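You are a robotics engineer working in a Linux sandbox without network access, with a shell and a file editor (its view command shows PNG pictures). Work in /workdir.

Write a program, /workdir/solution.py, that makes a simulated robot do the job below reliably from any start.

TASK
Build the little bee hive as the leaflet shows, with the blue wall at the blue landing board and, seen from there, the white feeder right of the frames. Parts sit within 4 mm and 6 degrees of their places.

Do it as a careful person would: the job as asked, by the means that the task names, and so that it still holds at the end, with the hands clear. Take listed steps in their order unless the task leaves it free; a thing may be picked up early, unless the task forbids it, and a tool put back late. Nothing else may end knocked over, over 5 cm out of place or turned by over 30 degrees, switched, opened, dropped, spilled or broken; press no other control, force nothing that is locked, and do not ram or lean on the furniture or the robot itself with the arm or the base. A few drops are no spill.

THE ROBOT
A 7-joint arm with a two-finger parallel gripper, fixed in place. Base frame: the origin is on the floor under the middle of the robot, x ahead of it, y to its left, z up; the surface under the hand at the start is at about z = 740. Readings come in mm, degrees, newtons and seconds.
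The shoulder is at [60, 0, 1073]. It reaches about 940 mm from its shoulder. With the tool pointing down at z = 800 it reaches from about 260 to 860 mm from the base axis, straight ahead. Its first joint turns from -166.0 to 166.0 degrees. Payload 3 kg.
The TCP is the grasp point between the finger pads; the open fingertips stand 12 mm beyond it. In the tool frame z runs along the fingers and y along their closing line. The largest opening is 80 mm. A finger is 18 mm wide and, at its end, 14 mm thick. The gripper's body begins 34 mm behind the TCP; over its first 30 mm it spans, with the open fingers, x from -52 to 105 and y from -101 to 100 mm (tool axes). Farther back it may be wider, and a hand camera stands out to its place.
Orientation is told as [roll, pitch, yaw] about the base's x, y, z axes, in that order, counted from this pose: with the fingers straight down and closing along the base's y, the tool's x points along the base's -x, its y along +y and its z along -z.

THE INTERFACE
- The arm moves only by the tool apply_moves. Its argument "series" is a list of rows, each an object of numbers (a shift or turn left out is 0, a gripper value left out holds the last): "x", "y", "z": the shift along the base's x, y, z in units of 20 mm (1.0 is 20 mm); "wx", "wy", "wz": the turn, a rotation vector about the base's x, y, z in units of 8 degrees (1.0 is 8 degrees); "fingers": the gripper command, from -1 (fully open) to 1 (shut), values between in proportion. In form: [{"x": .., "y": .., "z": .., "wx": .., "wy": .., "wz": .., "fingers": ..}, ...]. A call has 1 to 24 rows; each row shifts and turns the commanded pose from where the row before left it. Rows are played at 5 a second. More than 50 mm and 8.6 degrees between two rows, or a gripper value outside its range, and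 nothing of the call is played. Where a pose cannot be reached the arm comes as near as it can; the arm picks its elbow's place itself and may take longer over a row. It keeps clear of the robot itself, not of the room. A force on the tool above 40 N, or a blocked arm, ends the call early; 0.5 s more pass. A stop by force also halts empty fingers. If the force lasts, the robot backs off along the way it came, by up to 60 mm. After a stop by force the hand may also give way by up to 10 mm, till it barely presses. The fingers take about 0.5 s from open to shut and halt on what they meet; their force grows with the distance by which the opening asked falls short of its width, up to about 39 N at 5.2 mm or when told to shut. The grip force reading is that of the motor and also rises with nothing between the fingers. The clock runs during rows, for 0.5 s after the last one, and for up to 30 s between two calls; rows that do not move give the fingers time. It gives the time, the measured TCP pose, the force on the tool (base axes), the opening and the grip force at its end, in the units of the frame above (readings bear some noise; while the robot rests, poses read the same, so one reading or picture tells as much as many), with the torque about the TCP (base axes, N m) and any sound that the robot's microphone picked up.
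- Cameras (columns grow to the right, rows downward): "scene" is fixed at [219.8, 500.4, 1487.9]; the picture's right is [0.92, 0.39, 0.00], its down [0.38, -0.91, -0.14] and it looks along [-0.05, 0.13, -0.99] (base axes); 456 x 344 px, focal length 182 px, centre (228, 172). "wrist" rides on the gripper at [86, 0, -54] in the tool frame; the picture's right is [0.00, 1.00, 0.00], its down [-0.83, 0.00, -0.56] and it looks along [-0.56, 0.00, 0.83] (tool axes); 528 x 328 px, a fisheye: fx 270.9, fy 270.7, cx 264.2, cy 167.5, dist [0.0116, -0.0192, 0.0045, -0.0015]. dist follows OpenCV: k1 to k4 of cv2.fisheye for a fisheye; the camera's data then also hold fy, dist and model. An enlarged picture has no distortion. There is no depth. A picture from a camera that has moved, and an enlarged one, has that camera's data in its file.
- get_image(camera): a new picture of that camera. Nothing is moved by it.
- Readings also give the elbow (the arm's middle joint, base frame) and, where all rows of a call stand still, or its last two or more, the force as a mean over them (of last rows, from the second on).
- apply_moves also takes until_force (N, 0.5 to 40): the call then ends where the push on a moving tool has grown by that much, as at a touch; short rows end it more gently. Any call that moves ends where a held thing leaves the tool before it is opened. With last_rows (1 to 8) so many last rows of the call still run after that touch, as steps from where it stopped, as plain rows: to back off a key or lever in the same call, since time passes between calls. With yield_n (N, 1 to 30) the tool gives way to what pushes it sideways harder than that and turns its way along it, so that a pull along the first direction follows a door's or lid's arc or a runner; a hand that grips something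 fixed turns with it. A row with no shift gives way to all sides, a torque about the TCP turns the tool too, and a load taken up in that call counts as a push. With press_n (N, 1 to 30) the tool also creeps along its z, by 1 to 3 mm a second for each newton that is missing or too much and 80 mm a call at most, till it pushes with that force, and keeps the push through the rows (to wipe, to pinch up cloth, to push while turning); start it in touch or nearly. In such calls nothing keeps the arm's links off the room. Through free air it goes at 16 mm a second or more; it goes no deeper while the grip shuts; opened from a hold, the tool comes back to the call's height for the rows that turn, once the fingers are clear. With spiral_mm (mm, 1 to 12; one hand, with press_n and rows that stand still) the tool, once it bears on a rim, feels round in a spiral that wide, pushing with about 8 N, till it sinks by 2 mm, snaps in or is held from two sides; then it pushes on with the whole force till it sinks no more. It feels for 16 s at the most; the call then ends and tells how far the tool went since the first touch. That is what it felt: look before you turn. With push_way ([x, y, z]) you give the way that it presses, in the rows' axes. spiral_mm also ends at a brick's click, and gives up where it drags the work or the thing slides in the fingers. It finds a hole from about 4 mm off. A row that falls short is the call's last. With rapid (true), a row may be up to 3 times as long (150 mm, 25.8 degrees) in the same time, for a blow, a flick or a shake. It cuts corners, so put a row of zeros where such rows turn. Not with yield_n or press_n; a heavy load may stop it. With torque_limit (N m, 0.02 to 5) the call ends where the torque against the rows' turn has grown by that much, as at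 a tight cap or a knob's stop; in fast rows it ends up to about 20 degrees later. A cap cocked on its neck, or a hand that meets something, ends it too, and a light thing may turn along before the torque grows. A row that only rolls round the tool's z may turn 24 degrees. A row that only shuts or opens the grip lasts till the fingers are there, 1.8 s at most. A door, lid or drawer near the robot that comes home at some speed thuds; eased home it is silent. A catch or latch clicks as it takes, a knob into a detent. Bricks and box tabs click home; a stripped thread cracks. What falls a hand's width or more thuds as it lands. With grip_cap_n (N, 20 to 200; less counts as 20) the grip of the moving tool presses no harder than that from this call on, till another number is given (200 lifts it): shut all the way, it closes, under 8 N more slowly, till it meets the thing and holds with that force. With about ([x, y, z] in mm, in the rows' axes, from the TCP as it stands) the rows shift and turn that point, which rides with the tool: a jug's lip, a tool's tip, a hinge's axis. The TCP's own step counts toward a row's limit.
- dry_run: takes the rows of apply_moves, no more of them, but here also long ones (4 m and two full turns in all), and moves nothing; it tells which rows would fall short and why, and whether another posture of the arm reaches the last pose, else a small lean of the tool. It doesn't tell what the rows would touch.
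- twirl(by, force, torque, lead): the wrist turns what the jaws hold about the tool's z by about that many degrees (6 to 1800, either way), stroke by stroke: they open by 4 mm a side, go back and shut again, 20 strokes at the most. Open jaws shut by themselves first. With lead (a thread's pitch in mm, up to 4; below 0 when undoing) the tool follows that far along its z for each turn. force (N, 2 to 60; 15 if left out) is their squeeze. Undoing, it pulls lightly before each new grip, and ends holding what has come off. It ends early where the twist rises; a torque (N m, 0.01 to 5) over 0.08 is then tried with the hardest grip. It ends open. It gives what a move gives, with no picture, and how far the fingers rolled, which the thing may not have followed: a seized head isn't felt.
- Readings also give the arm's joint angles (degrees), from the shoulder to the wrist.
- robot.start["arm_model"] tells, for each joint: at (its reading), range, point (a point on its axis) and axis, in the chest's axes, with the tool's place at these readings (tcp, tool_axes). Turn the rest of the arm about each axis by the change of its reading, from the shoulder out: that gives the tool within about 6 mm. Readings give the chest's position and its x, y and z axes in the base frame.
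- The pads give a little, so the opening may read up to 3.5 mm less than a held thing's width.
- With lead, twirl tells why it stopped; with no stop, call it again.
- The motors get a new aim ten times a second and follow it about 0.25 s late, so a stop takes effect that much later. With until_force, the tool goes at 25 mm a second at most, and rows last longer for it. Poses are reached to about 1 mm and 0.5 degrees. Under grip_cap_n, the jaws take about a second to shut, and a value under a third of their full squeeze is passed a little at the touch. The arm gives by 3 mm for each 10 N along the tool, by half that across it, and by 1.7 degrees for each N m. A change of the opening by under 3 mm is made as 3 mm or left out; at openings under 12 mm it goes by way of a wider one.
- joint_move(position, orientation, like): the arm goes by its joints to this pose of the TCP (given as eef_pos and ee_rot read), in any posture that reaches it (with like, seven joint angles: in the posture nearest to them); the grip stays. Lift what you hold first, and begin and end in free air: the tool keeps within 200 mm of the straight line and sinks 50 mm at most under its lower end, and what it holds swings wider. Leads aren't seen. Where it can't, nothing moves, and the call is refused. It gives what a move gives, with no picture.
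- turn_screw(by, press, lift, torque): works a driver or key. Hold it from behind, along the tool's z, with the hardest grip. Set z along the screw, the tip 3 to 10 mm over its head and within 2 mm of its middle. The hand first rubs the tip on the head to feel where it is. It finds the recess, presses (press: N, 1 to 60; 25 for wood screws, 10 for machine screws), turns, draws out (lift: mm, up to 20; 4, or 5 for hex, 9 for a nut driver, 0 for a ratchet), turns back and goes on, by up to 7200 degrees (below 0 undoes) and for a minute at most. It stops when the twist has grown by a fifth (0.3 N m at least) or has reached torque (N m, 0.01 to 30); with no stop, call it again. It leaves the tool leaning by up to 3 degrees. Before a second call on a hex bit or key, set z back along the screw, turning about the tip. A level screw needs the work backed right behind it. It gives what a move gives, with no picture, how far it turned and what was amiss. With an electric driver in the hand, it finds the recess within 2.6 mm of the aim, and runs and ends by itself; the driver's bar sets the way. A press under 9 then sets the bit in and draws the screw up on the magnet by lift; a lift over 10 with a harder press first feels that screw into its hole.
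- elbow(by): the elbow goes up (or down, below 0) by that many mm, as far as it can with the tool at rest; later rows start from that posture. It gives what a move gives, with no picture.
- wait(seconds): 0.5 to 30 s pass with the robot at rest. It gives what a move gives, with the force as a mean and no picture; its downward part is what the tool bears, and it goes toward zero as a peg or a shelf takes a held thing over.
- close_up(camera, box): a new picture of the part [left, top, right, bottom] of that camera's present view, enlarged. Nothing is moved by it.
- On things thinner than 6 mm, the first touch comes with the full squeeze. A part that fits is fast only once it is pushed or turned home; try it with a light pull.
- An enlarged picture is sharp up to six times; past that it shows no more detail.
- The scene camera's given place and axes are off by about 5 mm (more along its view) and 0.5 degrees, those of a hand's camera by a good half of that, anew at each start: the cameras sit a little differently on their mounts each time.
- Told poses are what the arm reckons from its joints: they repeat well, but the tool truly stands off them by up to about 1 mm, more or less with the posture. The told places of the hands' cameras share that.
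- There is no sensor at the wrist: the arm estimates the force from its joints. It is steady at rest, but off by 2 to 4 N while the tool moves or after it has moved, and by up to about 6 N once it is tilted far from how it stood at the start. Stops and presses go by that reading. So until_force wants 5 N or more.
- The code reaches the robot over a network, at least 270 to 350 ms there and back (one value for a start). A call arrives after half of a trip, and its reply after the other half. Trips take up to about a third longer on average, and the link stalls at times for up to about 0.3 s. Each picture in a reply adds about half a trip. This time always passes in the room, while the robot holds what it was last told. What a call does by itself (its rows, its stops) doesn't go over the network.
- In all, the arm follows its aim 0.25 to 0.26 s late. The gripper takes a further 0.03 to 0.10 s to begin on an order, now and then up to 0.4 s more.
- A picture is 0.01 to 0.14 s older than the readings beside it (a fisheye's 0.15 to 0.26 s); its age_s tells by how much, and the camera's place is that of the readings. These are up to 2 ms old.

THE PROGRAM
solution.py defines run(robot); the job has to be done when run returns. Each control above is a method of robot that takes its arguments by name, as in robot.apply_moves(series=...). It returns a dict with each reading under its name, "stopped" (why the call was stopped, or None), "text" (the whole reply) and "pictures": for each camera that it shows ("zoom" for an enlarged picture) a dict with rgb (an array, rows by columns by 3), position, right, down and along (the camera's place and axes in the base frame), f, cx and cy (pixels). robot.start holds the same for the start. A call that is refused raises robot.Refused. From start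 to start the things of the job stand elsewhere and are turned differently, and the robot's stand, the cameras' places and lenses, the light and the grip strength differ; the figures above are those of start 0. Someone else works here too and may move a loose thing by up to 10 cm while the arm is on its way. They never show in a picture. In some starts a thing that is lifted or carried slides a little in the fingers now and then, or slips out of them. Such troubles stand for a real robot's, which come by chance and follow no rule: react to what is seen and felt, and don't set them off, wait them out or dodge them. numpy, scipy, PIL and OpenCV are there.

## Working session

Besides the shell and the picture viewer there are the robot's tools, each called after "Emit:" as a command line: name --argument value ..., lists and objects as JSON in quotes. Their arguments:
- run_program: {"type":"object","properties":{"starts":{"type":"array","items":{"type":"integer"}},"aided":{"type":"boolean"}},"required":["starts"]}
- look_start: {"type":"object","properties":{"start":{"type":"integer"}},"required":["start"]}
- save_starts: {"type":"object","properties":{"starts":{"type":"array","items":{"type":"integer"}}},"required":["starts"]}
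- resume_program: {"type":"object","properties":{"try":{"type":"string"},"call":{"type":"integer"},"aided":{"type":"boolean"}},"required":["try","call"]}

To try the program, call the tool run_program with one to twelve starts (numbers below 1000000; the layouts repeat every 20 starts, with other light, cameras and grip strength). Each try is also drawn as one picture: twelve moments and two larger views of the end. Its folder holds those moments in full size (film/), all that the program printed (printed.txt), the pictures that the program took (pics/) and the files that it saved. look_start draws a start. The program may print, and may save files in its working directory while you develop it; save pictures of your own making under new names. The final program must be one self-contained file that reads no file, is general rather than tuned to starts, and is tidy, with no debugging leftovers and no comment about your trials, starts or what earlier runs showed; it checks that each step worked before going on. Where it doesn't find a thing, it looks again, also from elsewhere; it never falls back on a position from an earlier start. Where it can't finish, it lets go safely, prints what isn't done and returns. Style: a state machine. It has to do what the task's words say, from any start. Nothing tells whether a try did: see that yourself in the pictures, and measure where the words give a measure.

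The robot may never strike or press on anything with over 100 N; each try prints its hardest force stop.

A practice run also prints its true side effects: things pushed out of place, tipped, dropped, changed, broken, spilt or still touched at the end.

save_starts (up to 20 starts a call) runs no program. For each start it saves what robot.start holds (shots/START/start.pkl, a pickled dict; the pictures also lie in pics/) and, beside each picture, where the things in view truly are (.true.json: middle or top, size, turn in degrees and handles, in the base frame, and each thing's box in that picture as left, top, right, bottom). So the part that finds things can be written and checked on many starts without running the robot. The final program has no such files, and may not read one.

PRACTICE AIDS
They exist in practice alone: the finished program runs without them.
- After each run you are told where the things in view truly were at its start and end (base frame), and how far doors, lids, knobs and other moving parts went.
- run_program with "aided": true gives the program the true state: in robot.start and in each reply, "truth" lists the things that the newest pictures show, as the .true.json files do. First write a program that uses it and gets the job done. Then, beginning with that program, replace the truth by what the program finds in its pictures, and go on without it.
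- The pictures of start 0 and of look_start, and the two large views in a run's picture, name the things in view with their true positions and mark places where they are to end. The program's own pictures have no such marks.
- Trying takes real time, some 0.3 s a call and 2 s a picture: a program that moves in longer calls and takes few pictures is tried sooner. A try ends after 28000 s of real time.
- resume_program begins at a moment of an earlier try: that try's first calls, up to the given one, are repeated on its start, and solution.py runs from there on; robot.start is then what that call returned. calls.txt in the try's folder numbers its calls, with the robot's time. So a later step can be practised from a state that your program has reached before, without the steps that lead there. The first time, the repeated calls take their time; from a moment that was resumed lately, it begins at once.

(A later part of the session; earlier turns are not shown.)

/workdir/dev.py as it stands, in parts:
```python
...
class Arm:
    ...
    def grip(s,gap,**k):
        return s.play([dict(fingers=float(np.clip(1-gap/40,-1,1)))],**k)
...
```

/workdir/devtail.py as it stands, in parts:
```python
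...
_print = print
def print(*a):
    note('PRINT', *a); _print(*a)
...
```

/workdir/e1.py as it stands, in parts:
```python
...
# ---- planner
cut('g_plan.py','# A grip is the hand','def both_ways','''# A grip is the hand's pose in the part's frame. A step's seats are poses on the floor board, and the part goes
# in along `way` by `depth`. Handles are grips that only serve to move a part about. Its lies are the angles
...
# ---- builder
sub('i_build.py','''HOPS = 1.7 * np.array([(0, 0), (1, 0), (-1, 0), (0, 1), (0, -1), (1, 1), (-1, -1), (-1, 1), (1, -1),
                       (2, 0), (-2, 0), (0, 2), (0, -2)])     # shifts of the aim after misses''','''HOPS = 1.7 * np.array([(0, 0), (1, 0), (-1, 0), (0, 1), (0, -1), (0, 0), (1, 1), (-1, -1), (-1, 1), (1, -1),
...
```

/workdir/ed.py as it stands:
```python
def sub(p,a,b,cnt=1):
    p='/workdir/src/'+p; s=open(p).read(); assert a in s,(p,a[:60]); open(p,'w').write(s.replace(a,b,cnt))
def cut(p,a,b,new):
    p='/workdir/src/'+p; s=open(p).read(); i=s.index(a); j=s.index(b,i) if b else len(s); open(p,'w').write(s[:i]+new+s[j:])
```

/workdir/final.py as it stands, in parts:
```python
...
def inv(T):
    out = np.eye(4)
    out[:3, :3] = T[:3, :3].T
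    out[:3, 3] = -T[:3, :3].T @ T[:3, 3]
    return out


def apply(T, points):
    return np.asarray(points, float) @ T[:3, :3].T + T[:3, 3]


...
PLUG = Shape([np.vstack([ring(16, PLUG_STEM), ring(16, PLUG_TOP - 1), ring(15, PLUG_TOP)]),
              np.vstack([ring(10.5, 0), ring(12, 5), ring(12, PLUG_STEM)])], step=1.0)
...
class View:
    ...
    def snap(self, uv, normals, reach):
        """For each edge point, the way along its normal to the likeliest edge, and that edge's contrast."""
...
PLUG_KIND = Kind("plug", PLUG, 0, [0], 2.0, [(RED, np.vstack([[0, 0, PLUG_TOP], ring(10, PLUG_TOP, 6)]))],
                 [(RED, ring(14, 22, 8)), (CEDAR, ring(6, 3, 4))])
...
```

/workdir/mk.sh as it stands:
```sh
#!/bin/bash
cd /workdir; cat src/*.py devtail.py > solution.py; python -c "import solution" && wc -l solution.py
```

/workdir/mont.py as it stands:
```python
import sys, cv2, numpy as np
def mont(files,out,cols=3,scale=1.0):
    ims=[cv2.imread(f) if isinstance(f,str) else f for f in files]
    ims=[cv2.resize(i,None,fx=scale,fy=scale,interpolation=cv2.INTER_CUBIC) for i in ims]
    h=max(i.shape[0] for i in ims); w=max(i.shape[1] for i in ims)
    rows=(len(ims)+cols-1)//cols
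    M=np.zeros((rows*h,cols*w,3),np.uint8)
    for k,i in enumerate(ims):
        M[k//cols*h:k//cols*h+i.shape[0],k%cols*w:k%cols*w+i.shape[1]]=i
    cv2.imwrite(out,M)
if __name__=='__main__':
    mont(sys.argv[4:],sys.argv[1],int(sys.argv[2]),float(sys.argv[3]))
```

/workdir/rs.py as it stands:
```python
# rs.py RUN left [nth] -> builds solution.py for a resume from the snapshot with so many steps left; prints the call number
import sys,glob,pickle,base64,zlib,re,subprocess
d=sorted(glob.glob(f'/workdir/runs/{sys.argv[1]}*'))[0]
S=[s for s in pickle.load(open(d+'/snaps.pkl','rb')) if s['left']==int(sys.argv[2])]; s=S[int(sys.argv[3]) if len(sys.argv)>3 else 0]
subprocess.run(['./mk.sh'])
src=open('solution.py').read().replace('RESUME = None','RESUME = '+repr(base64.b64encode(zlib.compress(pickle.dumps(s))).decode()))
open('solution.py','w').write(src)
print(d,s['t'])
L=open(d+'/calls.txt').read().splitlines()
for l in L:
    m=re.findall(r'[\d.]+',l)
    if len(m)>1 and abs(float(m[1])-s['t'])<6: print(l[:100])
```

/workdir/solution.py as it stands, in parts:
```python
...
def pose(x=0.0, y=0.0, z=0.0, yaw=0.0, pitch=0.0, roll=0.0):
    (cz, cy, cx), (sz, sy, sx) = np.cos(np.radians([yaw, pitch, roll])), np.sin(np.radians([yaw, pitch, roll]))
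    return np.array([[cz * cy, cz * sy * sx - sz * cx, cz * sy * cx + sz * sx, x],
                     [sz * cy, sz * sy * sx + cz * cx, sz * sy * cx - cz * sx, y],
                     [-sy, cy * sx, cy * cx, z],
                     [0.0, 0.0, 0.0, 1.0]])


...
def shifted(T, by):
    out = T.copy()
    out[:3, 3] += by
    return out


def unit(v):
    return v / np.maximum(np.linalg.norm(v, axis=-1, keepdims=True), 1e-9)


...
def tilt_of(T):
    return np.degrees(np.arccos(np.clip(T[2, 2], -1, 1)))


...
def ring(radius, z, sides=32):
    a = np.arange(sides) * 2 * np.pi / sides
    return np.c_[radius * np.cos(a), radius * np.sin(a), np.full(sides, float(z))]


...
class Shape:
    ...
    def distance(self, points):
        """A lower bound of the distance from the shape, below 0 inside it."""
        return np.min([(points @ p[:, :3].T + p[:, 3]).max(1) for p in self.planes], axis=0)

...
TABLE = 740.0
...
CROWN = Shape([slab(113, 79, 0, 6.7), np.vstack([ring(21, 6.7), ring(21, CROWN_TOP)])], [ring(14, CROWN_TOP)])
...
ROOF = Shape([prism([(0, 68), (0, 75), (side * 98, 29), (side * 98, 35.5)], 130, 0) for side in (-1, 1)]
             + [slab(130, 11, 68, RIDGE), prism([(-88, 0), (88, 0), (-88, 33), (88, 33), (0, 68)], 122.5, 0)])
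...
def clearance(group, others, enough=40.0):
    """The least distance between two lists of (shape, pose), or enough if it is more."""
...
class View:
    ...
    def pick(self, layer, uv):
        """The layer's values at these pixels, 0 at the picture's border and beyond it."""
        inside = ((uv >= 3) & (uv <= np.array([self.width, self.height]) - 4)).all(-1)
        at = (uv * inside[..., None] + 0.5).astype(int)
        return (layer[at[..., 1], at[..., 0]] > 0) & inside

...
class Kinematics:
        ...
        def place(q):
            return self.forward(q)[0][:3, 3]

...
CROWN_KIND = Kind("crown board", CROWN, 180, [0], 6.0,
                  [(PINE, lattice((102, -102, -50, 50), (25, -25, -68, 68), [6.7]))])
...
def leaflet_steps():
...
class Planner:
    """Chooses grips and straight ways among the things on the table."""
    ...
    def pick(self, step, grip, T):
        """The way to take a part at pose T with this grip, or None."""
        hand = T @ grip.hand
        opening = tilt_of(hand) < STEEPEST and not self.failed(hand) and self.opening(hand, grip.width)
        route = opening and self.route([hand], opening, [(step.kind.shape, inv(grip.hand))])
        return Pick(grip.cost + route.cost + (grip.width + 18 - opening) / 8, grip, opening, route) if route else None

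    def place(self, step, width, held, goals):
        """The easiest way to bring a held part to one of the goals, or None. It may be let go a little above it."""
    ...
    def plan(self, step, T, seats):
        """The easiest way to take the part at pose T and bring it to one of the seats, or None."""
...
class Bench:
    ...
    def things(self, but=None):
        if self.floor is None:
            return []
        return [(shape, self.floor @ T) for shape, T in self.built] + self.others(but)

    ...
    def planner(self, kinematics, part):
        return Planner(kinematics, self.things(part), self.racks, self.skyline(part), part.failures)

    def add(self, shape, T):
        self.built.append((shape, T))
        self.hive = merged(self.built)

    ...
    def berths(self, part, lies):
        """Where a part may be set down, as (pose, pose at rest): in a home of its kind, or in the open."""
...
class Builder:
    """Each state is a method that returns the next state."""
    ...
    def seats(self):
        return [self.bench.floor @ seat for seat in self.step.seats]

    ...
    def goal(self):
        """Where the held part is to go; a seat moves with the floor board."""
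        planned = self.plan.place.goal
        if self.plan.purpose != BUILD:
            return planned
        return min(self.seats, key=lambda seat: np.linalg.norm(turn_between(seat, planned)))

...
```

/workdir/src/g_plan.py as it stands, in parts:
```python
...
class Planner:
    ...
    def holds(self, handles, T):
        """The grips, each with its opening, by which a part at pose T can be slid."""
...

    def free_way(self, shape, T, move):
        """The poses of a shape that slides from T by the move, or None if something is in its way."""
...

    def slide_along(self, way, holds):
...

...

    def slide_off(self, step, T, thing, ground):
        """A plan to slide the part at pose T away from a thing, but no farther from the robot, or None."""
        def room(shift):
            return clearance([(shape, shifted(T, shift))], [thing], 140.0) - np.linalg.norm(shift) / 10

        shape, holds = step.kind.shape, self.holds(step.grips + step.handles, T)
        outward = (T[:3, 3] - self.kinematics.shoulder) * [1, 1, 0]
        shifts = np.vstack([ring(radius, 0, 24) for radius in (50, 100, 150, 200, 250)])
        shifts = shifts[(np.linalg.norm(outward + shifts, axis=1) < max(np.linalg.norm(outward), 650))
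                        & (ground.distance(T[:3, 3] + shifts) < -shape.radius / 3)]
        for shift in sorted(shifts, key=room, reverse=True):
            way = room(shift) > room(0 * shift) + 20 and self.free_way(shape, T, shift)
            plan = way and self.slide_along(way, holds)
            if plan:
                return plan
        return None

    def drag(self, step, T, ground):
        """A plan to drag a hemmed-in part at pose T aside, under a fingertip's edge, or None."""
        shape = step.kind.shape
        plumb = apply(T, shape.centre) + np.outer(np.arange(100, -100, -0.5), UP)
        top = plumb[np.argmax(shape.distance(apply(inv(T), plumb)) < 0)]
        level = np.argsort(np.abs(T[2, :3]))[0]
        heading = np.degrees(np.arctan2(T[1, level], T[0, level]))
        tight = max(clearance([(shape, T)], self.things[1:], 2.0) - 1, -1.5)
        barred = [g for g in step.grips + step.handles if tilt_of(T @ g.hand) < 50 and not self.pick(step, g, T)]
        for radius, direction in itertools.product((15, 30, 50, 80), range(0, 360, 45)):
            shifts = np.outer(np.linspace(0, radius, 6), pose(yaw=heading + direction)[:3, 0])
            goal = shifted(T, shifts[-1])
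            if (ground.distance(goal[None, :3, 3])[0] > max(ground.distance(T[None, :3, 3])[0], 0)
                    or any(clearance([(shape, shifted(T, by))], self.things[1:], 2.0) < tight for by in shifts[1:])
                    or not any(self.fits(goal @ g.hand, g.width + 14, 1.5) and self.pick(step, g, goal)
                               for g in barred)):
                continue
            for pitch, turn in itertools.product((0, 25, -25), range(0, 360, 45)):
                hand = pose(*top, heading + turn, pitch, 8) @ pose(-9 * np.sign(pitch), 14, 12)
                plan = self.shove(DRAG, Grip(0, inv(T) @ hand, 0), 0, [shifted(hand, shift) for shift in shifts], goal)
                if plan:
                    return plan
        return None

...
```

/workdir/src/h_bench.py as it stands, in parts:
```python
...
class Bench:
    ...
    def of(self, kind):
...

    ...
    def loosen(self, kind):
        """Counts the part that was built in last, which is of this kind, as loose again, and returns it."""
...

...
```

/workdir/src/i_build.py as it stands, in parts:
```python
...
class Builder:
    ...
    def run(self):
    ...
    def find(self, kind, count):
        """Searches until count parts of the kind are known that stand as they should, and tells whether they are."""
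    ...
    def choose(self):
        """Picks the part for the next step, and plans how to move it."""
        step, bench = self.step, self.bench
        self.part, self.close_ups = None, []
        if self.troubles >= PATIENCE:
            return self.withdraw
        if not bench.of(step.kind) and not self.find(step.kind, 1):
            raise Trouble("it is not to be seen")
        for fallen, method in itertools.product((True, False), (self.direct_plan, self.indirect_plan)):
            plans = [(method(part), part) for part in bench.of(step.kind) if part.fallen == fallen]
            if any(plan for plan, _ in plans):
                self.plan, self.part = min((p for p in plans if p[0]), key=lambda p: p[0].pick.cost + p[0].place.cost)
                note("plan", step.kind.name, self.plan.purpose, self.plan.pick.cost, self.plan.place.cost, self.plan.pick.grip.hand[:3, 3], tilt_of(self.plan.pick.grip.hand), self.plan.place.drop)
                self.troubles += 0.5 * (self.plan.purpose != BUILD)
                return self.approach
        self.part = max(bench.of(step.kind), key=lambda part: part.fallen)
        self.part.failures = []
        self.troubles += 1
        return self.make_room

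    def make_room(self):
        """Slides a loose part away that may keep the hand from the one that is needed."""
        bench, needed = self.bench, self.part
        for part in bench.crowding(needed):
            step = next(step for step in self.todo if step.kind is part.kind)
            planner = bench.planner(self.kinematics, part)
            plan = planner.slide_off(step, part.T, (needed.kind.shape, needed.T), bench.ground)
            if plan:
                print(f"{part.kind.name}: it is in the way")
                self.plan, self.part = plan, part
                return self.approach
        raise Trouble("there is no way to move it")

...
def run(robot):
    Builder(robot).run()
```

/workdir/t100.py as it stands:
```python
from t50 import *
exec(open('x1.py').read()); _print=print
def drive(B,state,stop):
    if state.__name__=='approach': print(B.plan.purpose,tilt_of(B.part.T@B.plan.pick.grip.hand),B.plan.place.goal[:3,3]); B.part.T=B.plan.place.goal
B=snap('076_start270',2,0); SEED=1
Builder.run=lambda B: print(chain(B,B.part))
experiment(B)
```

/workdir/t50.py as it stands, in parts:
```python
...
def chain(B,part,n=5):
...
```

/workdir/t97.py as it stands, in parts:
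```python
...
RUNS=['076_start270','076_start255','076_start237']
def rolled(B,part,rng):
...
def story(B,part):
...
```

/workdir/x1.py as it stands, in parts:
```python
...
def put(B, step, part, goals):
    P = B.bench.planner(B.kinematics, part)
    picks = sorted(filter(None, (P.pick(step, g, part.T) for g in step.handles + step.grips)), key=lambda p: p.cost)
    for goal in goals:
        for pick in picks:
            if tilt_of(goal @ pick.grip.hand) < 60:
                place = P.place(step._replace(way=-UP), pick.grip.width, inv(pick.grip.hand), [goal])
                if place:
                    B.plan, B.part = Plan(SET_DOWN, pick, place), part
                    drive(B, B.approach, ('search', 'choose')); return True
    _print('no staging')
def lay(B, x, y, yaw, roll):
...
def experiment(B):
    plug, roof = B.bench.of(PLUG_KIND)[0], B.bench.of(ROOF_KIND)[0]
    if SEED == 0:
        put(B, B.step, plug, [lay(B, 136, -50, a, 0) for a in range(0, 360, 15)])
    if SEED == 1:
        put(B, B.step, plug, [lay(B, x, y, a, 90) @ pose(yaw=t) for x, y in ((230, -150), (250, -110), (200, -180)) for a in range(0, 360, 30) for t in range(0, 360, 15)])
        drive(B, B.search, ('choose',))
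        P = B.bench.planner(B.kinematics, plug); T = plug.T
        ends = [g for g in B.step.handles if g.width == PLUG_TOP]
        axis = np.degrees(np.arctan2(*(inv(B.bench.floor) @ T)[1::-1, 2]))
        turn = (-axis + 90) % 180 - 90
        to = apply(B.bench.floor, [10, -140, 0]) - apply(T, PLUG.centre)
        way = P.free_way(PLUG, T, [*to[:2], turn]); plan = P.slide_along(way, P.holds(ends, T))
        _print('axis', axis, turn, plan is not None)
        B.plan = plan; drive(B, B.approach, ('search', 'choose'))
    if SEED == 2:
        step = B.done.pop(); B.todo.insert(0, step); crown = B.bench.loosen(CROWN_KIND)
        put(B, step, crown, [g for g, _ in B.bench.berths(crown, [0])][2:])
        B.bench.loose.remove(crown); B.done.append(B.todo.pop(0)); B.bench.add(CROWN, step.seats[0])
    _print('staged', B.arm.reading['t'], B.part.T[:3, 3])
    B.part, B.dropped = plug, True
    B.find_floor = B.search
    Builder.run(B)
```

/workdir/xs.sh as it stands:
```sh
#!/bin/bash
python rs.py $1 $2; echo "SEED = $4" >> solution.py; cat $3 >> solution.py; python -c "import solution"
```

```bash
cd /workdir && python - <<'EOF'
s=open('x1.py').read()
old=s[s.index("        turn = (-axis"):s.index("        B.plan = plan;")]
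new='''        for y, want in itertools.product((-135, -140, -148, -160), (90, 270, 0, 180)):
            turn = (want - axis + 180) % 360 - 180
            to = apply(B.bench.floor, [10, y, 0]) - apply(T, PLUG.centre)
            way = P.free_way(PLUG, T, [*to[:2], turn]); plan = way and P.slide_along(way, P.holds(ends, T))
            if plan: break
        _print('axis', axis, turn, y, want, plan is not None)
'''
open('x1.py','w').write(s.replace(old,new))
EOF
time python t100.py; python - <<'EOF'
import sys; sys.path.insert(0,'/workdir')
from t97 import *
for i in (17,86,3):
    B=snap(RUNS[i%3],2,0); part=B.bench.of(PLUG_KIND)[0]; part.T=T=rolled(B,part,np.random.default_rng(i))
    print(i,np.degrees(np.arctan2(*(inv(B.bench.floor) @ T)[1::-1, 2])),chain(B,part))
EOF
```

```text
set down 57.999913075930955 [556.52 289.91 756.  ]
axis -90.00000000000001 90.0 -160 0 True
slide 30.000275659430486 [337.52 311.42 756.  ]
staged 0.0 [337.52 311.42 756.  ]
set down[w30 t15>45 [560. 365.] lie90 4s] set down[w32 t33>57 [506. 317.] lie0 1s] build[w32 t0>0 [340. 472.] lie0 0s]
17 12.917554261002994 set down[w30 t0>0 [635.  20.] lie90 2s] set down[w32 t33>57 [510.  83.] lie0 1s] build[w32 t0>0 [568. 275.] lie0 0s]
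86 18.094769111487736 set down[w30 t0>0 [635.  20.] lie90 3s] set down[w32 t33>57 [510.  83.] lie0 1s] build[w32 t0>0 [568. 275.] lie0 0s]
3 -101.43776122313218 set down[w30 t35>35 [560. 365.] lie90 2s] set down[w32 t33>57 [506. 317.] lie0 1s] build[w32 t0>0 [340. 472.] lie0 0s]
real	0m14.895s
user	0m15.170s
sys	0m0.084s
```

```bash
cd /workdir && ./xs.sh 076_start270 2 x1.py 1 > /dev/null; grep -n "^SEED" solution.py
```

```text
2303:SEED = 1
```

Emit:
resume_program --try "076_start270" --call 600

```text
start 270: the program ran to its end; ended at 1445 s after 221 calls; force stops 0; side effects: none; picture: runs/079_start270/film.png
truly, at the start (base frame, mm): hive floor board middle [338.0, 458.0, 752.0], turned -4.0 degrees; corner post middle [260.0, 643.0, 807.0], turned 0.0 degrees; corner post middle [320.0, 643.0, 807.0], turned 90.0 degrees; corner post middle [380.0, 643.0, 807.0], turned 0.0 degrees; corner post middle [440.0, 643.0, 807.0], turned 90.0 degrees; end wall middle [70.0, 334.0, 798.0], turned 0.0 degrees; end wall middle [70.0, 380.0, 798.0], turned 0.0 degrees; notched wall middle [70.0, 426.0, 798.0], turned 0.0 degrees; entrance wall middle [70.0, 472.0, 798.0], turned 0.0 degrees; comb frame middle [-34.0, 603.0, 796.0], turned 0.0 degrees; comb frame middle [13.0, 603.0, 796.0], turned 0.0 degrees; comb frame middle [60.0, 603.0, 796.0], turned 0.0 degrees; comb frame middle [107.0, 603.0, 796.0], turned 0.0 degrees; syrup feeder middle [154.0, 603.0, 798.0], turned 0.0 degrees; entrance block middle [518.0, 384.0, 752.0], turned 145.0 degrees; crown board middle [726.0, 371.0, 751.0], turned -176.0 degrees
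truly, at the end (base frame, mm): hive floor board middle [337.0, 458.0, 752.0], turned -4.0 degrees; corner post middle [243.0, 546.0, 807.0], turned 86.0 degrees; corner post middle [233.0, 415.0, 807.0], turned 176.0 degrees; end wall middle [239.0, 481.0, 816.0], turned -94.0 degrees; hive roof middle [339.0, 472.0, 903.0], turned 176.0 degrees; leaflet middle [268.0, 796.0, 873.0], turned 1.0 degrees
axis -89.44819061188578 -90.55180938811424 -140 180 True
staged 1151.8 [338.6091733  330.13189313 755.91590593]
The hive is built.
t=1445 cpu=39 shots=44
```

```bash
cd /workdir && cp final_070.py solution.py && grep -E "plan|seek|PRINT|gap|there|STOP|verify |seat|held" runs/079_start270/notes.txt | cut -c1-150 | head -70
```

```text
1062 there 0.79 [-0.73,0.01,-0.] -0.
1065 there 0.86 [-0.08,0.2,0.] -0.
1075 gap False 31.1 [0.69,0.2] [-0.7,1.2,1.6]
1088 held 0.49 [0.45,-0.39,1.24] 0.03 False
1100 seat True -0.79 [2.5,0.7,4.8] [-0.41,0.17,0.2]
1123 seek 0.84 [554.05,290.29,755.92] -3.55 90.9
1131 there 0.76 [0.02,0.,0.22] -0.
1133 there 0.82 [-0.02,-0.,-0.12] -0.
1143 gap False 29.7 [0.61,0.5] [0.4,2.1,2.4]
1168 seek 0.8 [339.36,330.75,756.45] -93.63 90.07
1185 seek 0.92 [339.5,472.16,869.2] -4.49 0.07
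1185 plan plug set down 9.42 0.02 [5.16,7.37,15.] 90. 0.
1194 there 0.87 [0.18,-0.,-0.3] 0.
1196 there 0.76 [0.52,-0.,-0.1] -0.
1206 gap False 29.4 [0.83,0.46] [1.,2.4,1.2]
1219 held 0.8 [-2.13,-10.49,-0.39] 0.08 True
1231 seat True -0.64 [-0.6,1.8,0.8] [-0.31,-0.06,0.42]
1255 seek 0.81 [575.56,363.48,756.32] 0.59 91.4
1255 plan plug set down 2.73 1.51 [-0.,2.12,25.12] 45. 0.
1275 there 0.79 [-0.48,0.,0.06] 0.
1278 there 0.86 [-0.23,-0.,-0.05] 0.
1288 gap False 30.8 [0.23,0.1] [0.4,1.5,1.8]
1304 held 0.89 [-0.72,-0.46,0.43] 0.38 False
1315 seat True 0.18 [-0.6,-2.8,2.] [0.22,0.01,0.06]
1340 seek 0.79 [560.17,354.39,740.] -21.21 0.
1340 plan plug build 0. 0.01 [0.,0.,30.] 0. 0.
1346 there 0.9 [-0.08,-0.1,0.] 0.
1349 there 0.88 [0.13,-0.17,0.] 0.
1360 gap False 30.8 [0.8,0.22] [-1.,0.2,0.4]
1371 held 1. [1.42,0.17,0.41] 0.22 False
1383 seat True -0.59 [0.5,0.5,0.6] [-0.22,0.07,0.08]
1388 verify True 0.81 [0.48,-0.25,-0.41] 0.
1388 plan roof build 2.19 0.05 [-15.,0.,85.5] 28. 0.
1398 there 0.79 [0.15,0.61,-0.] 0.01
1400 there 0.82 [-0.13,0.27,-0.] -0.01
1410 gap False 22. [0.5,0.51] [0.1,0.,-0.3]
1426 held 0.98 [-0.28,0.5,-0.31] 0.44 False
1438 seat True -1.19 [-0.4,1.3,-1.2] [-0.6,-0.34,0.22]
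1443 verify False 0.85 [-0.83,0.79,-1.21] -0.05
1445 PRINT The hive is built.
```

```bash
cd /workdir && python - <<'EOF'
s=open('x1.py').read()
old=s[s.index("    if SEED == 2:"):s.index("    _print('staged'")]
new='''    if SEED == 2:
        put(B, B.step, plug, [lay(B, x, y, a, 90) @ pose(yaw=t) for x, y in ((250, -60), (250, -90)) for a in ANGLES for t in range(0, 360, 15)])
        drive(B, B.search, ('choose',))
        P = B.bench.planner(B.kinematics, roof); step = B.todo[-1]
        P2 = Planner(B.kinematics, [t for t in B.bench.things(roof) if t[0] is not PLUG], B.bench.racks, P.skyline, [])
        d = unit(roof.T[:3, 1] * np.sign((plug.T - roof.T)[:3, 3] @ roof.T[:3, 1]) * [1, 1, 0])
        e = roof.T[:3, 0] * ((plug.T - roof.T)[:3, 3] @ roof.T[:3, 0] + 40)
        k = next(k for k in range(400) if clearance([(ROOF, shifted(roof.T, e + k * d))], [(PLUG, plug.T)], 10) < 4)
        way = P2.free_way(ROOF, roof.T, e + k * d); plan = P2.slide_along(way, P2.holds(step.grips + step.handles, roof.T))
        B.plan, B.part = plan, roof; drive(B, B.approach, ('search', 'choose'))
        step = B.done.pop(); B.todo.insert(0, step); crown = B.bench.loosen(CROWN_KIND)
        put(B, step, crown, [B.bench.floor @ pose(x, y, 0, a) for x, y in ((0, 215), (-20, -200), (100, -200)) for a in (0, 180)][2:])
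        B.bench.loose.remove(crown); B.done.append(B.todo.pop(0)); B.bench.add(CROWN, step.seats[0])
'''
open('x1.py','w').write('ANGLES = range(0, 360, 30)\n'+s.replace(old,new))
EOF
cat > t100.py <<'EOF'
from t97 import *
exec(open('x1.py').read()); _print=print
def drive(B,state,stop):
    if state.__name__=='approach': print(B.plan.purpose,tilt_of(B.part.T@B.plan.pick.grip.hand),B.plan.place.goal[:3,3]); B.part.T=B.plan.place.goal
Builder.run=lambda B: print(story(B,B.part))
for a in (0,90,180,270):
    B=snap('076_start270',2,0); SEED=2; B.done=leaflet_steps()[:-2]; ANGLES=[a]
    try: experiment(B)
    except Exception as e: print(a,repr(e))
EOF
./mk.sh; time python t100.py; cp final_070.py solution.py
```

```text
2302 solution.py
set down 57.999913075930955 [583.22 378.16 756.  ]
0 TypeError("'NoneType' object is not iterable")
set down 57.999913075930955 [583.22 378.16 756.  ]
90 TypeError("'NoneType' object is not iterable")
set down 57.999913075930955 [580.97 348.24 756.  ]
180 TypeError("'NoneType' object is not iterable")
no staging
270 TypeError("'NoneType' object is not iterable")
real	0m22.306s
user	0m22.934s
sys	0m0.128s
```

```bash
cd /workdir && sed -i 's/((250, -60), (250, -90))/((330, -50), (330, -80))/' x1.py && ./mk.sh; time python t100.py; cp final_070.py solution.py
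```

```text
2302 solution.py
set down 57.999913075930955 [663.75 382.12 756.  ]
slide 27.99952229135907 [679.31 492.2  740.  ]
set down 0.00028392563202674136 [303.47 258.83 740.  ]
staged 0.0 [303.47 258.83 740.  ]
['drag', 'set down', 'set down', 'build']
no staging
90 TypeError("'NoneType' object is not iterable")
no staging
180 TypeError("'NoneType' object is not iterable")
set down 57.999913075930955 [663.75 382.12 756.  ]
slide 27.99952229135907 [674.8  511.68 740.  ]
set down 0.00028392563202674136 [303.47 258.83 740.  ]
staged 0.0 [303.47 258.83 740.  ]
['drag', 'set down', 'set down', 'build']
real	0m36.640s
user	0m37.576s
sys	0m0.132s
```

```bash
cd /workdir && python - <<'EOF'
s=open('x1.py').read()
s=s.replace("ANGLES = range(0, 360, 30)","ANGLES = [0]").replace("    _print('staged'","    if SEED == 2: Planner.drag = lambda *a: None\n    _print('staged'")
open('x1.py','w').write(s)
EOF
./mk.sh; sed -i 's/for a in (0,90,180,270)/for a in (0,)/' t100.py; python t100.py; ./xs.sh 076_start270 2 x1.py 2 > /dev/null; grep -n "^SEED" solution.py
```

```text
2302 solution.py
set down 57.999913075930955 [663.75 382.12 756.  ]
slide 27.99952229135907 [679.31 492.2  740.  ]
set down 0.00028392563202674136 [303.47 258.83 740.  ]
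staged 0.0 [303.47 258.83 740.  ]
roof: it is in the way
['ROOM[-35.  35.]', 'NONE', 'roof:build']
2303:SEED = 2
```

Emit:
resume_program --try "076_start270" --call 600

```text
start 270: the program ran to its end; ended at 3528 s after 1052 calls; force stops 0; side effects: mh crown on the floor; picture: runs/080_start270/film.png
truly, at the start (base frame, mm): hive floor board middle [338.0, 458.0, 752.0], turned -4.0 degrees; corner post middle [260.0, 643.0, 807.0], turned 0.0 degrees; corner post middle [320.0, 643.0, 807.0], turned 90.0 degrees; corner post middle [380.0, 643.0, 807.0], turned 0.0 degrees; corner post middle [440.0, 643.0, 807.0], turned 90.0 degrees; end wall middle [70.0, 334.0, 798.0], turned 0.0 degrees; end wall middle [70.0, 380.0, 798.0], turned 0.0 degrees; notched wall middle [70.0, 426.0, 798.0], turned 0.0 degrees; entrance wall middle [70.0, 472.0, 798.0], turned 0.0 degrees; comb frame middle [-34.0, 603.0, 796.0], turned 0.0 degrees; comb frame middle [13.0, 603.0, 796.0], turned 0.0 degrees; comb frame middle [60.0, 603.0, 796.0], turned 0.0 degrees; comb frame middle [107.0, 603.0, 796.0], turned 0.0 degrees; syrup feeder middle [154.0, 603.0, 798.0], turned 0.0 degrees; entrance block middle [518.0, 384.0, 752.0], turned 145.0 degrees; crown board middle [726.0, 371.0, 751.0], turned -176.0 degrees
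truly, at the end (base frame, mm): hive floor board middle [337.0, 458.0, 752.0], turned -4.0 degrees; corner post middle [433.0, 400.0, 807.0], turned -95.0 degrees; corner post middle [243.0, 546.0, 807.0], turned 86.0 degrees; corner post middle [443.0, 531.0, 807.0], turned -4.0 degrees; corner post middle [233.0, 415.0, 807.0], turned 176.0 degrees; end wall middle [438.0, 466.0, 816.0], turned -94.0 degrees; end wall middle [239.0, 481.0, 816.0], turned -94.0 degrees; notched wall middle [343.0, 539.0, 816.0], turned 176.0 degrees; entrance wall middle [333.0, 407.0, 816.0], turned 176.0 degrees; comb frame middle [266.0, 477.0, 823.0], turned 176.0 degrees; comb frame middle [302.0, 476.0, 823.0], turned -4.0 degrees; comb frame middle [337.0, 473.0, 823.0], turned -4.0 degrees; comb frame middle [374.0, 470.0, 823.0], turned -4.0 degrees; syrup feeder middle [410.0, 468.0, 825.0], turned -4.0 degrees; crown board middle [303.0, 197.0, 19.0], turned 161.0 degrees; cork bung middle [659.0, 369.0, 756.0], turned 177.0 degrees
staged 1195.6 [303.93250989 258.19302445 740.00039561]
crown board: it is not to be seen
crown board: it is not to be seen
crown board: it is not to be seen
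crown board: it is not to be seen
crown board: it is not to be seen
crown board: it is not to be seen
crown board: it is not to be seen
crown board: it is not to be seen
crown board: it is not to be seen
crown board: it is not to be seen
crown board: it is not to be seen
crown board: it is not to be seen
crown board: it is not to be seen
crown board: it is not to be seen
crown board: it is not to be seen
crown board: it is not to be seen
crown board: it is not to be seen
Not done: crown board, plug, roof
t=3527 cpu=551 shots=446
```

```bash
cd /workdir && cp final_070.py solution.py && grep -E "plan|seek|PRINT|gap|there|STOP|verify |seat|held|reopen|make_room" runs/080_start270/notes.txt | cut -c1-150 | head -90
```

```text
1061 there 0.8 [-0.55,-0.19,0.] 0.
1063 there 0.85 [-0.24,0.,0.] 0.
1073 gap False 31.1 [0.6,0.33] [0.2,1.1,2.8]
1086 held 0.51 [0.48,-0.37,0.88] 0.06 False
1098 seat True -0.99 [0.,-0.6,1.1] [-0.04,0.,0.04]
1122 seek 0.77 [660.7,382.52,756.16] -3.71 91.55
1131 there 0.84 [0.68,0.48,-0.] -0.05
1133 there 0.8 [-0.62,0.54,-0.] -0.04
1143 gap False 22. [1.07,0.24] [1.3,0.7,0.]
1158 there 0.88 [0.01,1.03,0.] -0.33
1160 there 0.88 [0.08,-0.03,0.] 0.05
1170 gap False 40.2 [1.38,0.54] [1.5,-0.1,1.2]
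1180 held 0.48 [-0.08,-1.21,-1.04] 0.23 False
1190 seat True 1.11 [-1.7,-0.8,1.5] [0.09,-0.29,-0.04]
1214 seek 0.79 [661.02,382.63,755.81] -4.2 91.49
1214 STATE reopen
1232 seek 0.21 [297.02,786.15,788.37] -90.55 176.99
1260 seek 0.35 [157.87,739.49,786.55] 165.49 28.76
1293 seek 0.27 [276.87,188.92,738.1] -179.97 2.95
1323 seek 0.31 [8.84,394.56,753.72] -0.09 7.75
1356 seek 0.2 [725.36,188.3,740.] -0.08 0.
1388 seek 0.3 [263.53,839.16,862.43] 30.7 113.22
1427 seek 0.32 [402.78,810.81,765.15] -89.84 170.56
1452 refused it found no way there; nothing moved [-130.7,434.8,1043.61] [73.7,1.3,40.2,118.8,-0.8,80.1,0.5] [-209.76,379.51,1038.9] [0.,4.,48.65] [12
1452 refused it found no way there; nothing moved [-130.7,434.8,1043.61] [73.7,1.3,40.2,118.8,-0.8,80.1,0.5] [-209.76,379.51,1038.9] [0.,4.,48.65] [73
1458 refused it found no way there; nothing moved [-209.8,378.8,1038.31] [0.9,20.,125.8,136.1,-14.6,57.4,88.] [-170.49,403.89,1068.65] [-22.15,9.58,79
1458 refused it found no way there; nothing moved [-209.8,378.8,1038.31] [0.9,20.,125.8,136.1,-14.6,57.4,88.] [-128.09,425.52,1071.15] [-25.56,8.12,11
1464 refused it found no way there; nothing moved [-35.5,454.4,1038.81] [98.7,-11.4,4.3,136.2,-3.6,56.5,-73.8] [-75.39,308.5,1042.56] [0.,-5.,113.65] 
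1464 refused it found no way there; nothing moved [-35.5,454.4,1038.81] [98.7,-11.4,4.3,136.2,-3.6,56.5,-73.8] [-75.39,308.5,1042.56] [0.,-5.,113.65] 
1470 seek 0.05 [116.09,313.37,740.] 89.87 0.
1505 seek 0.1 [593.12,-57.77,804.53] -89.98 155.47
1505 PRINT crown board: it is not to be seen
1555 refused it found no way there; nothing moved [11.6,368.7,1043.71] [98.7,-16.6,-1.1,138.1,-0.5,78.3,0.5] [-99.71,334.18,1048.76] [-0.,4.,32.39] [1
1555 refused it found no way there; nothing moved [11.6,368.7,1043.71] [98.7,-16.6,-1.1,138.1,-0.5,78.3,0.5] [-99.71,334.18,1048.76] [-0.,4.,32.39] [9
1640 PRINT crown board: it is not to be seen
1674 refused it found no way there; nothing moved [4.5,364.1,1042.71] [100.7,-16.9,-2.,138.6,-0.5,78.5,0.3] [-106.09,326.79,1048.76] [-0.,4.,33.59] [1
1674 refused it found no way there; nothing moved [4.5,364.1,1042.71] [100.7,-16.9,-2.,138.6,-0.5,78.5,0.3] [-106.09,326.79,1048.76] [-0.,4.,33.59] [1
1760 PRINT crown board: it is not to be seen
1790 refused it found no way there; nothing moved [11.3,364.1,1043.61] [98.9,-17.4,-1.2,138.9,-0.3,78.3,0.1] [-99.58,328.47,1048.76] [-0.,4.,32.49] [1
1790 refused it found no way there; nothing moved [11.3,364.1,1043.61] [98.9,-17.4,-1.2,138.9,-0.3,78.3,0.1] [-99.58,328.47,1048.76] [-0.,4.,32.49] [9
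1897 PRINT crown board: it is not to be seen
1930 refused it found no way there; nothing moved [12.7,364.2,1043.31] [98.6,-17.1,-1.1,138.7,-0.4,78.6,0.3] [-98.91,329.13,1048.76] [-0.,4.,32.37] [1
1930 refused it found no way there; nothing moved [12.7,364.2,1043.31] [98.6,-17.1,-1.1,138.7,-0.4,78.6,0.3] [-98.91,329.13,1048.76] [-0.,4.,32.37] [9
2022 PRINT crown board: it is not to be seen
2054 refused it found no way there; nothing moved [11.8,368.9,1043.21] [98.5,-16.4,-0.9,138.,-0.4,78.4,0.2] [-99.63,334.21,1048.76] [-0.,4.,32.38] [11
2054 refused it found no way there; nothing moved [11.8,368.9,1043.21] [98.5,-16.4,-0.9,138.,-0.4,78.4,0.2] [-99.63,334.21,1048.76] [-0.,4.,32.38] [98
2143 PRINT crown board: it is not to be seen
2155 refused it found no way there; nothing moved [268.6,42.2,1043.61] [12.7,-49.2,-1.1,162.1,-0.6,86.9,0.8] [226.28,151.3,1048.76] [0.,4.,-53.56] [-0
2155 refused it found no way there; nothing moved [268.6,42.2,1043.61] [12.7,-49.2,-1.1,162.1,-0.6,86.9,0.8] [226.28,151.3,1048.76] [0.,4.,-53.56] [12
2266 PRINT crown board: it is not to be seen
2298 refused it found no way there; nothing moved [4.3,364.8,1043.01] [100.5,-17.,-1.6,138.6,-0.6,78.3,0.4] [-106.24,326.85,1048.76] [0.,4.,33.62] [11
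2298 refused it found no way there; nothing moved [4.3,364.8,1043.01] [100.5,-17.,-1.6,138.6,-0.6,78.3,0.4] [-106.24,326.85,1048.76] [0.,4.,33.62] [10
2394 PRINT crown board: it is not to be seen
2424 refused it found no way there; nothing moved [11.9,364.2,1043.61] [98.7,-17.3,-1.,138.8,-0.5,78.4,0.4] [-99.28,328.64,1048.76] [0.,4.,32.44] [113
2424 refused it found no way there; nothing moved [11.9,364.2,1043.61] [98.7,-17.3,-1.,138.8,-0.5,78.4,0.4] [-99.28,328.64,1048.76] [0.,4.,32.44] [98.
2511 PRINT crown board: it is not to be seen
2534 refused it found no way there; nothing moved [12.2,363.2,1043.71] [98.5,-17.5,-0.9,139.,-0.3,78.4,0.2] [-99.56,328.19,1048.76] [0.,4.,32.49] [113
2534 refused it found no way there; nothing moved [12.2,363.2,1043.71] [98.5,-17.5,-0.9,139.,-0.3,78.4,0.2] [-99.56,328.19,1048.76] [0.,4.,32.49] [98.
2625 PRINT crown board: it is not to be seen
2658 refused it found no way there; nothing moved [5.4,363.6,1043.61] [100.2,-17.3,-1.6,138.8,-0.4,78.4,0.3] [-106.17,326.58,1048.76] [0.,4.,33.61] [1
2658 refused it found no way there; nothing moved [5.4,363.6,1043.61] [100.2,-17.3,-1.6,138.8,-0.4,78.4,0.3] [-106.17,326.58,1048.76] [0.,4.,33.61] [1
2749 PRINT crown board: it is not to be seen
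2780 refused it found no way there; nothing moved [11.4,363.6,1043.51] [98.8,-17.2,-1.1,138.8,-0.3,78.6,0.5] [-99.45,329.14,1048.76] [0.,4.,32.46] [11
2780 refused it found no way there; nothing moved [11.4,363.6,1043.51] [98.8,-17.2,-1.1,138.8,-0.3,78.6,0.5] [-99.45,329.14,1048.76] [0.,4.,32.46] [98
2877 PRINT crown board: it is not to be seen
2911 refused it found no way there; nothing moved [7.8,359.8,1043.21] [99.7,-18.,-1.3,139.5,-0.5,78.3,0.3] [-102.96,323.92,1048.76] [0.,4.,33.15] [113
2911 refused it found no way there; nothing moved [7.8,359.8,1043.21] [99.7,-18.,-1.3,139.5,-0.5,78.3,0.3] [-102.96,323.92,1048.76] [0.,4.,33.15] [99.
3006 PRINT crown board: it is not to be seen
3037 refused it found no way there; nothing moved [4.4,364.1,1043.41] [100.2,-17.1,-1.4,138.7,-0.6,78.4,0.4] [-105.92,326.75,1048.76] [-0.,4.,33.57] [
3037 refused it found no way there; nothing moved [4.4,364.1,1043.41] [100.2,-17.1,-1.4,138.7,-0.6,78.4,0.4] [-105.92,326.75,1048.76] [-0.,4.,33.57] [
3134 PRINT crown board: it is not to be seen
3166 refused it found no way there; nothing moved [4.9,364.3,1043.21] [100.5,-17.,-1.8,138.6,-0.5,78.4,0.4] [-106.09,326.9,1048.76] [0.,4.,33.59] [114
3166 refused it found no way there; nothing moved [4.9,364.3,1043.21] [100.5,-17.,-1.8,138.6,-0.5,78.4,0.4] [-106.09,326.9,1048.76] [0.,4.,33.59] [100
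3273 PRINT crown board: it is not to be seen
3309 refused it found no way there; nothing moved [4.3,364.,1043.51] [100.,-17.1,-1.2,138.7,-0.3,78.4,0.5] [-106.13,326.72,1048.76] [-0.,4.,33.6] [114
3309 refused it found no way there; nothing moved [4.3,364.,1043.51] [100.,-17.1,-1.2,138.7,-0.3,78.4,0.5] [-106.13,326.72,1048.76] [-0.,4.,33.6] [100
3402 PRINT crown board: it is not to be seen
3438 refused it found no way there; nothing moved [4.5,363.8,1043.51] [100.5,-17.2,-1.8,138.7,-0.4,78.4,0.5] [-106.11,326.54,1048.76] [0.,4.,33.6] [11
3438 refused it found no way there; nothing moved [4.5,363.8,1043.51] [100.5,-17.2,-1.8,138.7,-0.4,78.4,0.5] [-106.11,326.54,1048.76] [0.,4.,33.6] [10
3527 PRINT crown board: it is not to be seen
3527 PRINT Not done: crown board, plug, roof
```

```bash
cd /workdir && cmp solution.py final_070.py && grep -n -E "shot|STATE" runs/080_start270/notes.txt | sed -n 28,56p | tr '\n' ';'; cat fv.py | head -20; python fv.py 080_start270 'range(12,18)' 3 440
```

```text
45:1170 STATE lift;46:1174 STATE carry;47:1176 STATE align;48:   shot 12;49:   shot 13;51:1180 STATE enter;54:1186 STATE lower;58:1190 STATE release;59:1196 STATE search;60:   shot 14;61:   shot 15;62:   shot 16;63:   shot 17;66:1214 STATE reopen;67:1214 STATE search;68:   shot 18;69:   shot 19;70:   shot 20;71:   shot 21;73:   shot 22;74:   shot 23;75:   shot 24;76:   shot 25;78:   shot 26;79:   shot 27;80:   shot 28;81:   shot 29;83:   shot 30;84:   shot 31;# fv.py RUN 'range of zoom pictures' cols w : montage of a final run's own pictures
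import sys,glob,cv2,numpy as np
from mont import mont
d=sorted(glob.glob(f'/workdir/runs/{sys.argv[1]}*'))[0]
F=sorted(glob.glob(d+'/pics/*_zoom.png'),key=lambda f:int(f.split('/')[-1].split('_')[0])); print(len(F))
w=int(sys.argv[4]); ims=[]
for i in eval(sys.argv[2]):
    if i>=len(F): break
    im=cv2.imread(F[i]); im=cv2.resize(im,(w,w*3//4),interpolation=cv2.INTER_AREA); cv2.putText(im,f"{i} c{F[i].split('/')[-1].split('_')[0]}",(3,12),0,0.45,(0,255,255),1); ims.append(im)
mont(ims,'pics/m.png',int(sys.argv[3]),1.0)
447
```

View /workdir/pics/m.png

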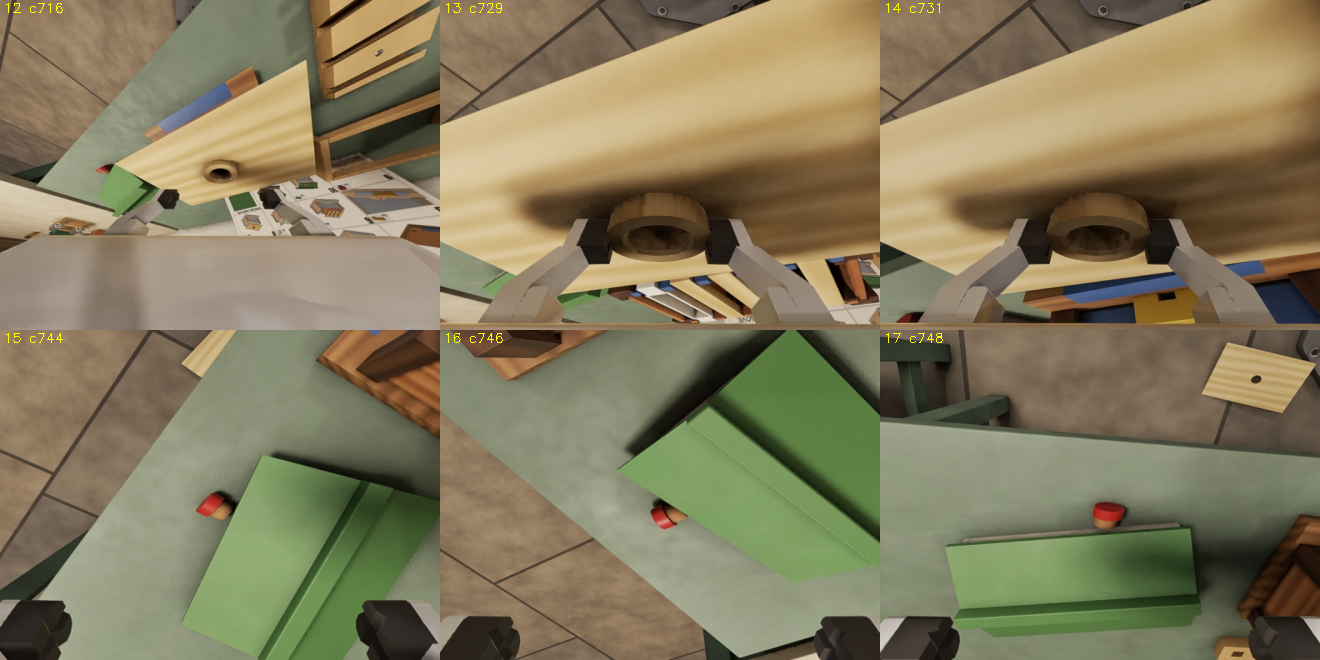

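```bash
cd /workdir && python - <<'EOF'
from ed import *
cut('g_plan.py','    def slide_off(self','    def drag(self','''    def slide_off(self, step, T, seats, thing, ground):
        """A plan to slide the part at pose T away from a thing, to where it can still be taken, or None."""
        def room(shift):
            return clearance([(shape, shifted(T, shift))], [thing], 140.0) - np.linalg.norm(shift) / 10

        shape, holds = step.kind.shape, self.holds(step.grips + step.handles, T)
        shifts = np.vstack([ring(radius, 0, 24) for radius in (50, 100, 150, 200, 250)])
        for shift in sorted(shifts[ground.distance(T[:3, 3] + shifts) < -shape.radius / 3], key=room, reverse=True):
            way = room(shift) > room(0 * shift) + 20 and self.free_way(shape, T, shift)
            plan = way and self.plan(step, way[-1], seats) and self.slide_along(way, holds)
            if plan:
                return plan
        return None

''')
sub('i_build.py','''            planner = bench.planner(self.kinematics, part)
            plan = planner.slide_off(step, part.T, (needed.kind.shape, needed.T), bench.ground)
''','''            planner, seats = bench.planner(self.kinematics, part), [bench.floor @ seat for seat in step.seats]
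            plan = planner.slide_off(step, part.T, seats, (needed.kind.shape, needed.T), bench.ground)
''')
sub('i_build.py','''        if not bench.of(step.kind) and not self.find(step.kind, 1):
            raise''','''        if not bench.of(step.kind) and not self.find(step.kind, 1):
            self.troubles += 3
            raise''')
s=open('x1.py').read()
s=s.replace("[B.bench.floor @ pose(x, y, 0, a) for x, y in ((0, 215), (-20, -200), (100, -200)) for a in (0, 180)][2:]","[pose(640, 688, TABLE, a) for a in (13, 193)]")
open('x1.py','w').write(s)
EOF
cat ed.py; ./mk.sh; time python t100.py; python - <<'EOF'
import sys; sys.path.insert(0,'/workdir')
from t97 import *
B=snap('076_start270',2,0); print(B.bench.ground.distance(np.array([[640,688,740.],[303,258,740]])))
EOF
cp final_070.py solution.py
```

```text
def sub(p,a,b,cnt=1):
    p='/workdir/src/'+p; s=open(p).read(); assert a in s,(p,a[:60]); open(p,'w').write(s.replace(a,b,cnt))
def cut(p,a,b,new):
    p='/workdir/src/'+p; s=open(p).read(); i=s.index(a); j=s.index(b,i) if b else len(s); open(p,'w').write(s[:i]+new+s[j:])
2300 solution.py
set down 57.999913075930955 [663.75 382.12 756.  ]
slide 27.99952229135907 [679.31 492.2  740.  ]
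no staging
staged 0.0 [679.31 492.2  740.  ]
roof: it is in the way
['ROOM[-39. 145.]', 'set down', 'set down', 'build', 'roof:build']
[-61.85  48.44]
real	0m19.151s
user	0m19.543s
sys	0m0.112s
```

```bash
cd /workdir && python - <<'EOF'
s=open('x1.py').read()
s=s.replace("[pose(640, 688, TABLE, a) for a in (13, 193)]","[g for g, _ in B.bench.berths(crown, [0]) if clearance([(CROWN, g)], B.bench.things(crown) + B.bench.racks, 9) > 5]")
open('x1.py','w').write(s)
EOF
./mk.sh; time python t100.py; cp final_070.py solution.py
```

```text
2300 solution.py
set down 57.999913075930955 [663.75 382.12 756.  ]
slide 27.99952229135907 [679.31 492.2  740.  ]
no staging
staged 0.0 [679.31 492.2  740.  ]
roof: it is in the way
['ROOM[-39. 145.]', 'set down', 'set down', 'build', 'roof:build']
real	0m18.965s
user	0m19.345s
sys	0m0.116s
```

```bash
cd /workdir && python - <<'EOF'
s=open('x1.py').read()
s=s.replace("        step = B.done.pop(); B.todo.insert(0, step); crown","    if SEED == 3:\n        step = B.done.pop(); B.todo.insert(0, step); crown")
open('x1.py','w').write(s)
EOF
./xs.sh 076_start270 2 x1.py 2 > /dev/null; grep -n "^SEED" solution.py
```

```text
2301:SEED = 2
```

Emit:
resume_program --try "076_start270" --call 600

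```text
start 270: the program ran to its end; ended at 1353 s after 173 calls; force stops 0; side effects: none; picture: runs/081_start270/film.png
truly, at the start (base frame, mm): hive floor board middle [338.0, 458.0, 752.0], turned -4.0 degrees; corner post middle [260.0, 643.0, 807.0], turned 0.0 degrees; corner post middle [320.0, 643.0, 807.0], turned 90.0 degrees; corner post middle [380.0, 643.0, 807.0], turned 0.0 degrees; corner post middle [440.0, 643.0, 807.0], turned 90.0 degrees; end wall middle [70.0, 334.0, 798.0], turned 0.0 degrees; end wall middle [70.0, 380.0, 798.0], turned 0.0 degrees; notched wall middle [70.0, 426.0, 798.0], turned 0.0 degrees; entrance wall middle [70.0, 472.0, 798.0], turned 0.0 degrees; comb frame middle [-34.0, 603.0, 796.0], turned 0.0 degrees; comb frame middle [13.0, 603.0, 796.0], turned 0.0 degrees; comb frame middle [60.0, 603.0, 796.0], turned 0.0 degrees; comb frame middle [107.0, 603.0, 796.0], turned 0.0 degrees; syrup feeder middle [154.0, 603.0, 798.0], turned 0.0 degrees; entrance block middle [518.0, 384.0, 752.0], turned 145.0 degrees; crown board middle [726.0, 371.0, 751.0], turned -176.0 degrees
truly, at the end (base frame, mm): hive floor board middle [337.0, 458.0, 752.0], turned -4.0 degrees; corner post middle [243.0, 546.0, 807.0], turned 86.0 degrees; corner post middle [233.0, 415.0, 807.0], turned 176.0 degrees; end wall middle [239.0, 481.0, 816.0], turned -94.0 degrees; hive roof middle [340.0, 472.0, 903.0], turned 176.0 degrees; leaflet middle [268.0, 796.0, 873.0], turned 1.0 degrees
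staged 1148.0 [677.36685494 492.28206127 739.99838076]
The hive is built.
t=1353 cpu=24 shots=36
```

```bash
cd /workdir && cp final_070.py solution.py && grep -E "plan|seek|PRINT|gap|STOP|verify |seat|held|reopen|make_room" runs/081_start270/notes.txt | cut -c1-130 | head -60
```

```text
1070 gap False 31.1 [0.25,0.14] [-1.9,2.7,1.8]
1083 held 0.5 [0.28,-0.48,1.11] 0.03 False
1096 seat True -0.59 [0.4,0.3,1.3] [-0.02,0.1,-0.08]
1119 seek 0.77 [660.93,382.62,756.46] -3.15 92.2
1140 gap False 22. [0.49,0.09] [0.8,-1.1,-0.2]
1165 seek 0.76 [661.16,382.6,756.08] -3.3 91.55
1165 STATE reopen
1183 seek 0.91 [339.57,472.01,869.25] -4.5 0.15
1183 plan plug set down 2.6 0.28 [-0.,2.12,25.12] 45. 0.
1205 gap False 30.8 [0.85,0.18] [1.8,1.6,1.6]
1220 held 0.79 [-0.64,-0.66,1.35] 0.13 False
1231 seat True -1.72 [-0.3,0.2,0.7] [0.01,0.01,0.18]
1254 seek 0.82 [500.57,344.35,740.] -0.49 0.
1254 plan plug build 0. 0.01 [0.,0.,30.] 0. 0.
1272 gap False 30.8 [0.87,0.33] [-0.7,-0.3,0.1]
1284 held 1. [-0.28,-0.59,-2.89] 0.07 False
1294 seat True 2.61 [-1.7,-1.5,0.5] [0.02,-0.26,-0.01]
1300 verify True 0.8 [-0.46,0.19,-0.47] 0.
1300 plan roof build 0.63 0.05 [0.,0.,85.5] 15. 0.
1319 gap False 22. [0.33,0.12] [-1.6,-0.8,0.9]
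1333 held 0.87 [0.43,-0.33,0.09] 0.07 False
1345 seat True -1.09 [1.,2.6,-1.2] [-0.49,0.17,0.17]
1351 verify False 0.83 [-1.99,0.23,-1.11] 0.07
1353 PRINT The hive is built.
```

```bash
cd /workdir && cat > x2.py <<'EOF'
def experiment(B):
    B.part = B.bench.of(PLUG_KIND)[0]
    B.find_floor = B.make_room
    Builder.run(B)
EOF
./xs.sh 081_start270 2 x2.py 0
```

```text
2300 solution.py
/workdir/runs/081_start270 1182.8
667 1179.4 s joint_move
668 1179.7 s close_up
669 1182.8 s joint_move
670 1183.1 s close_up
```

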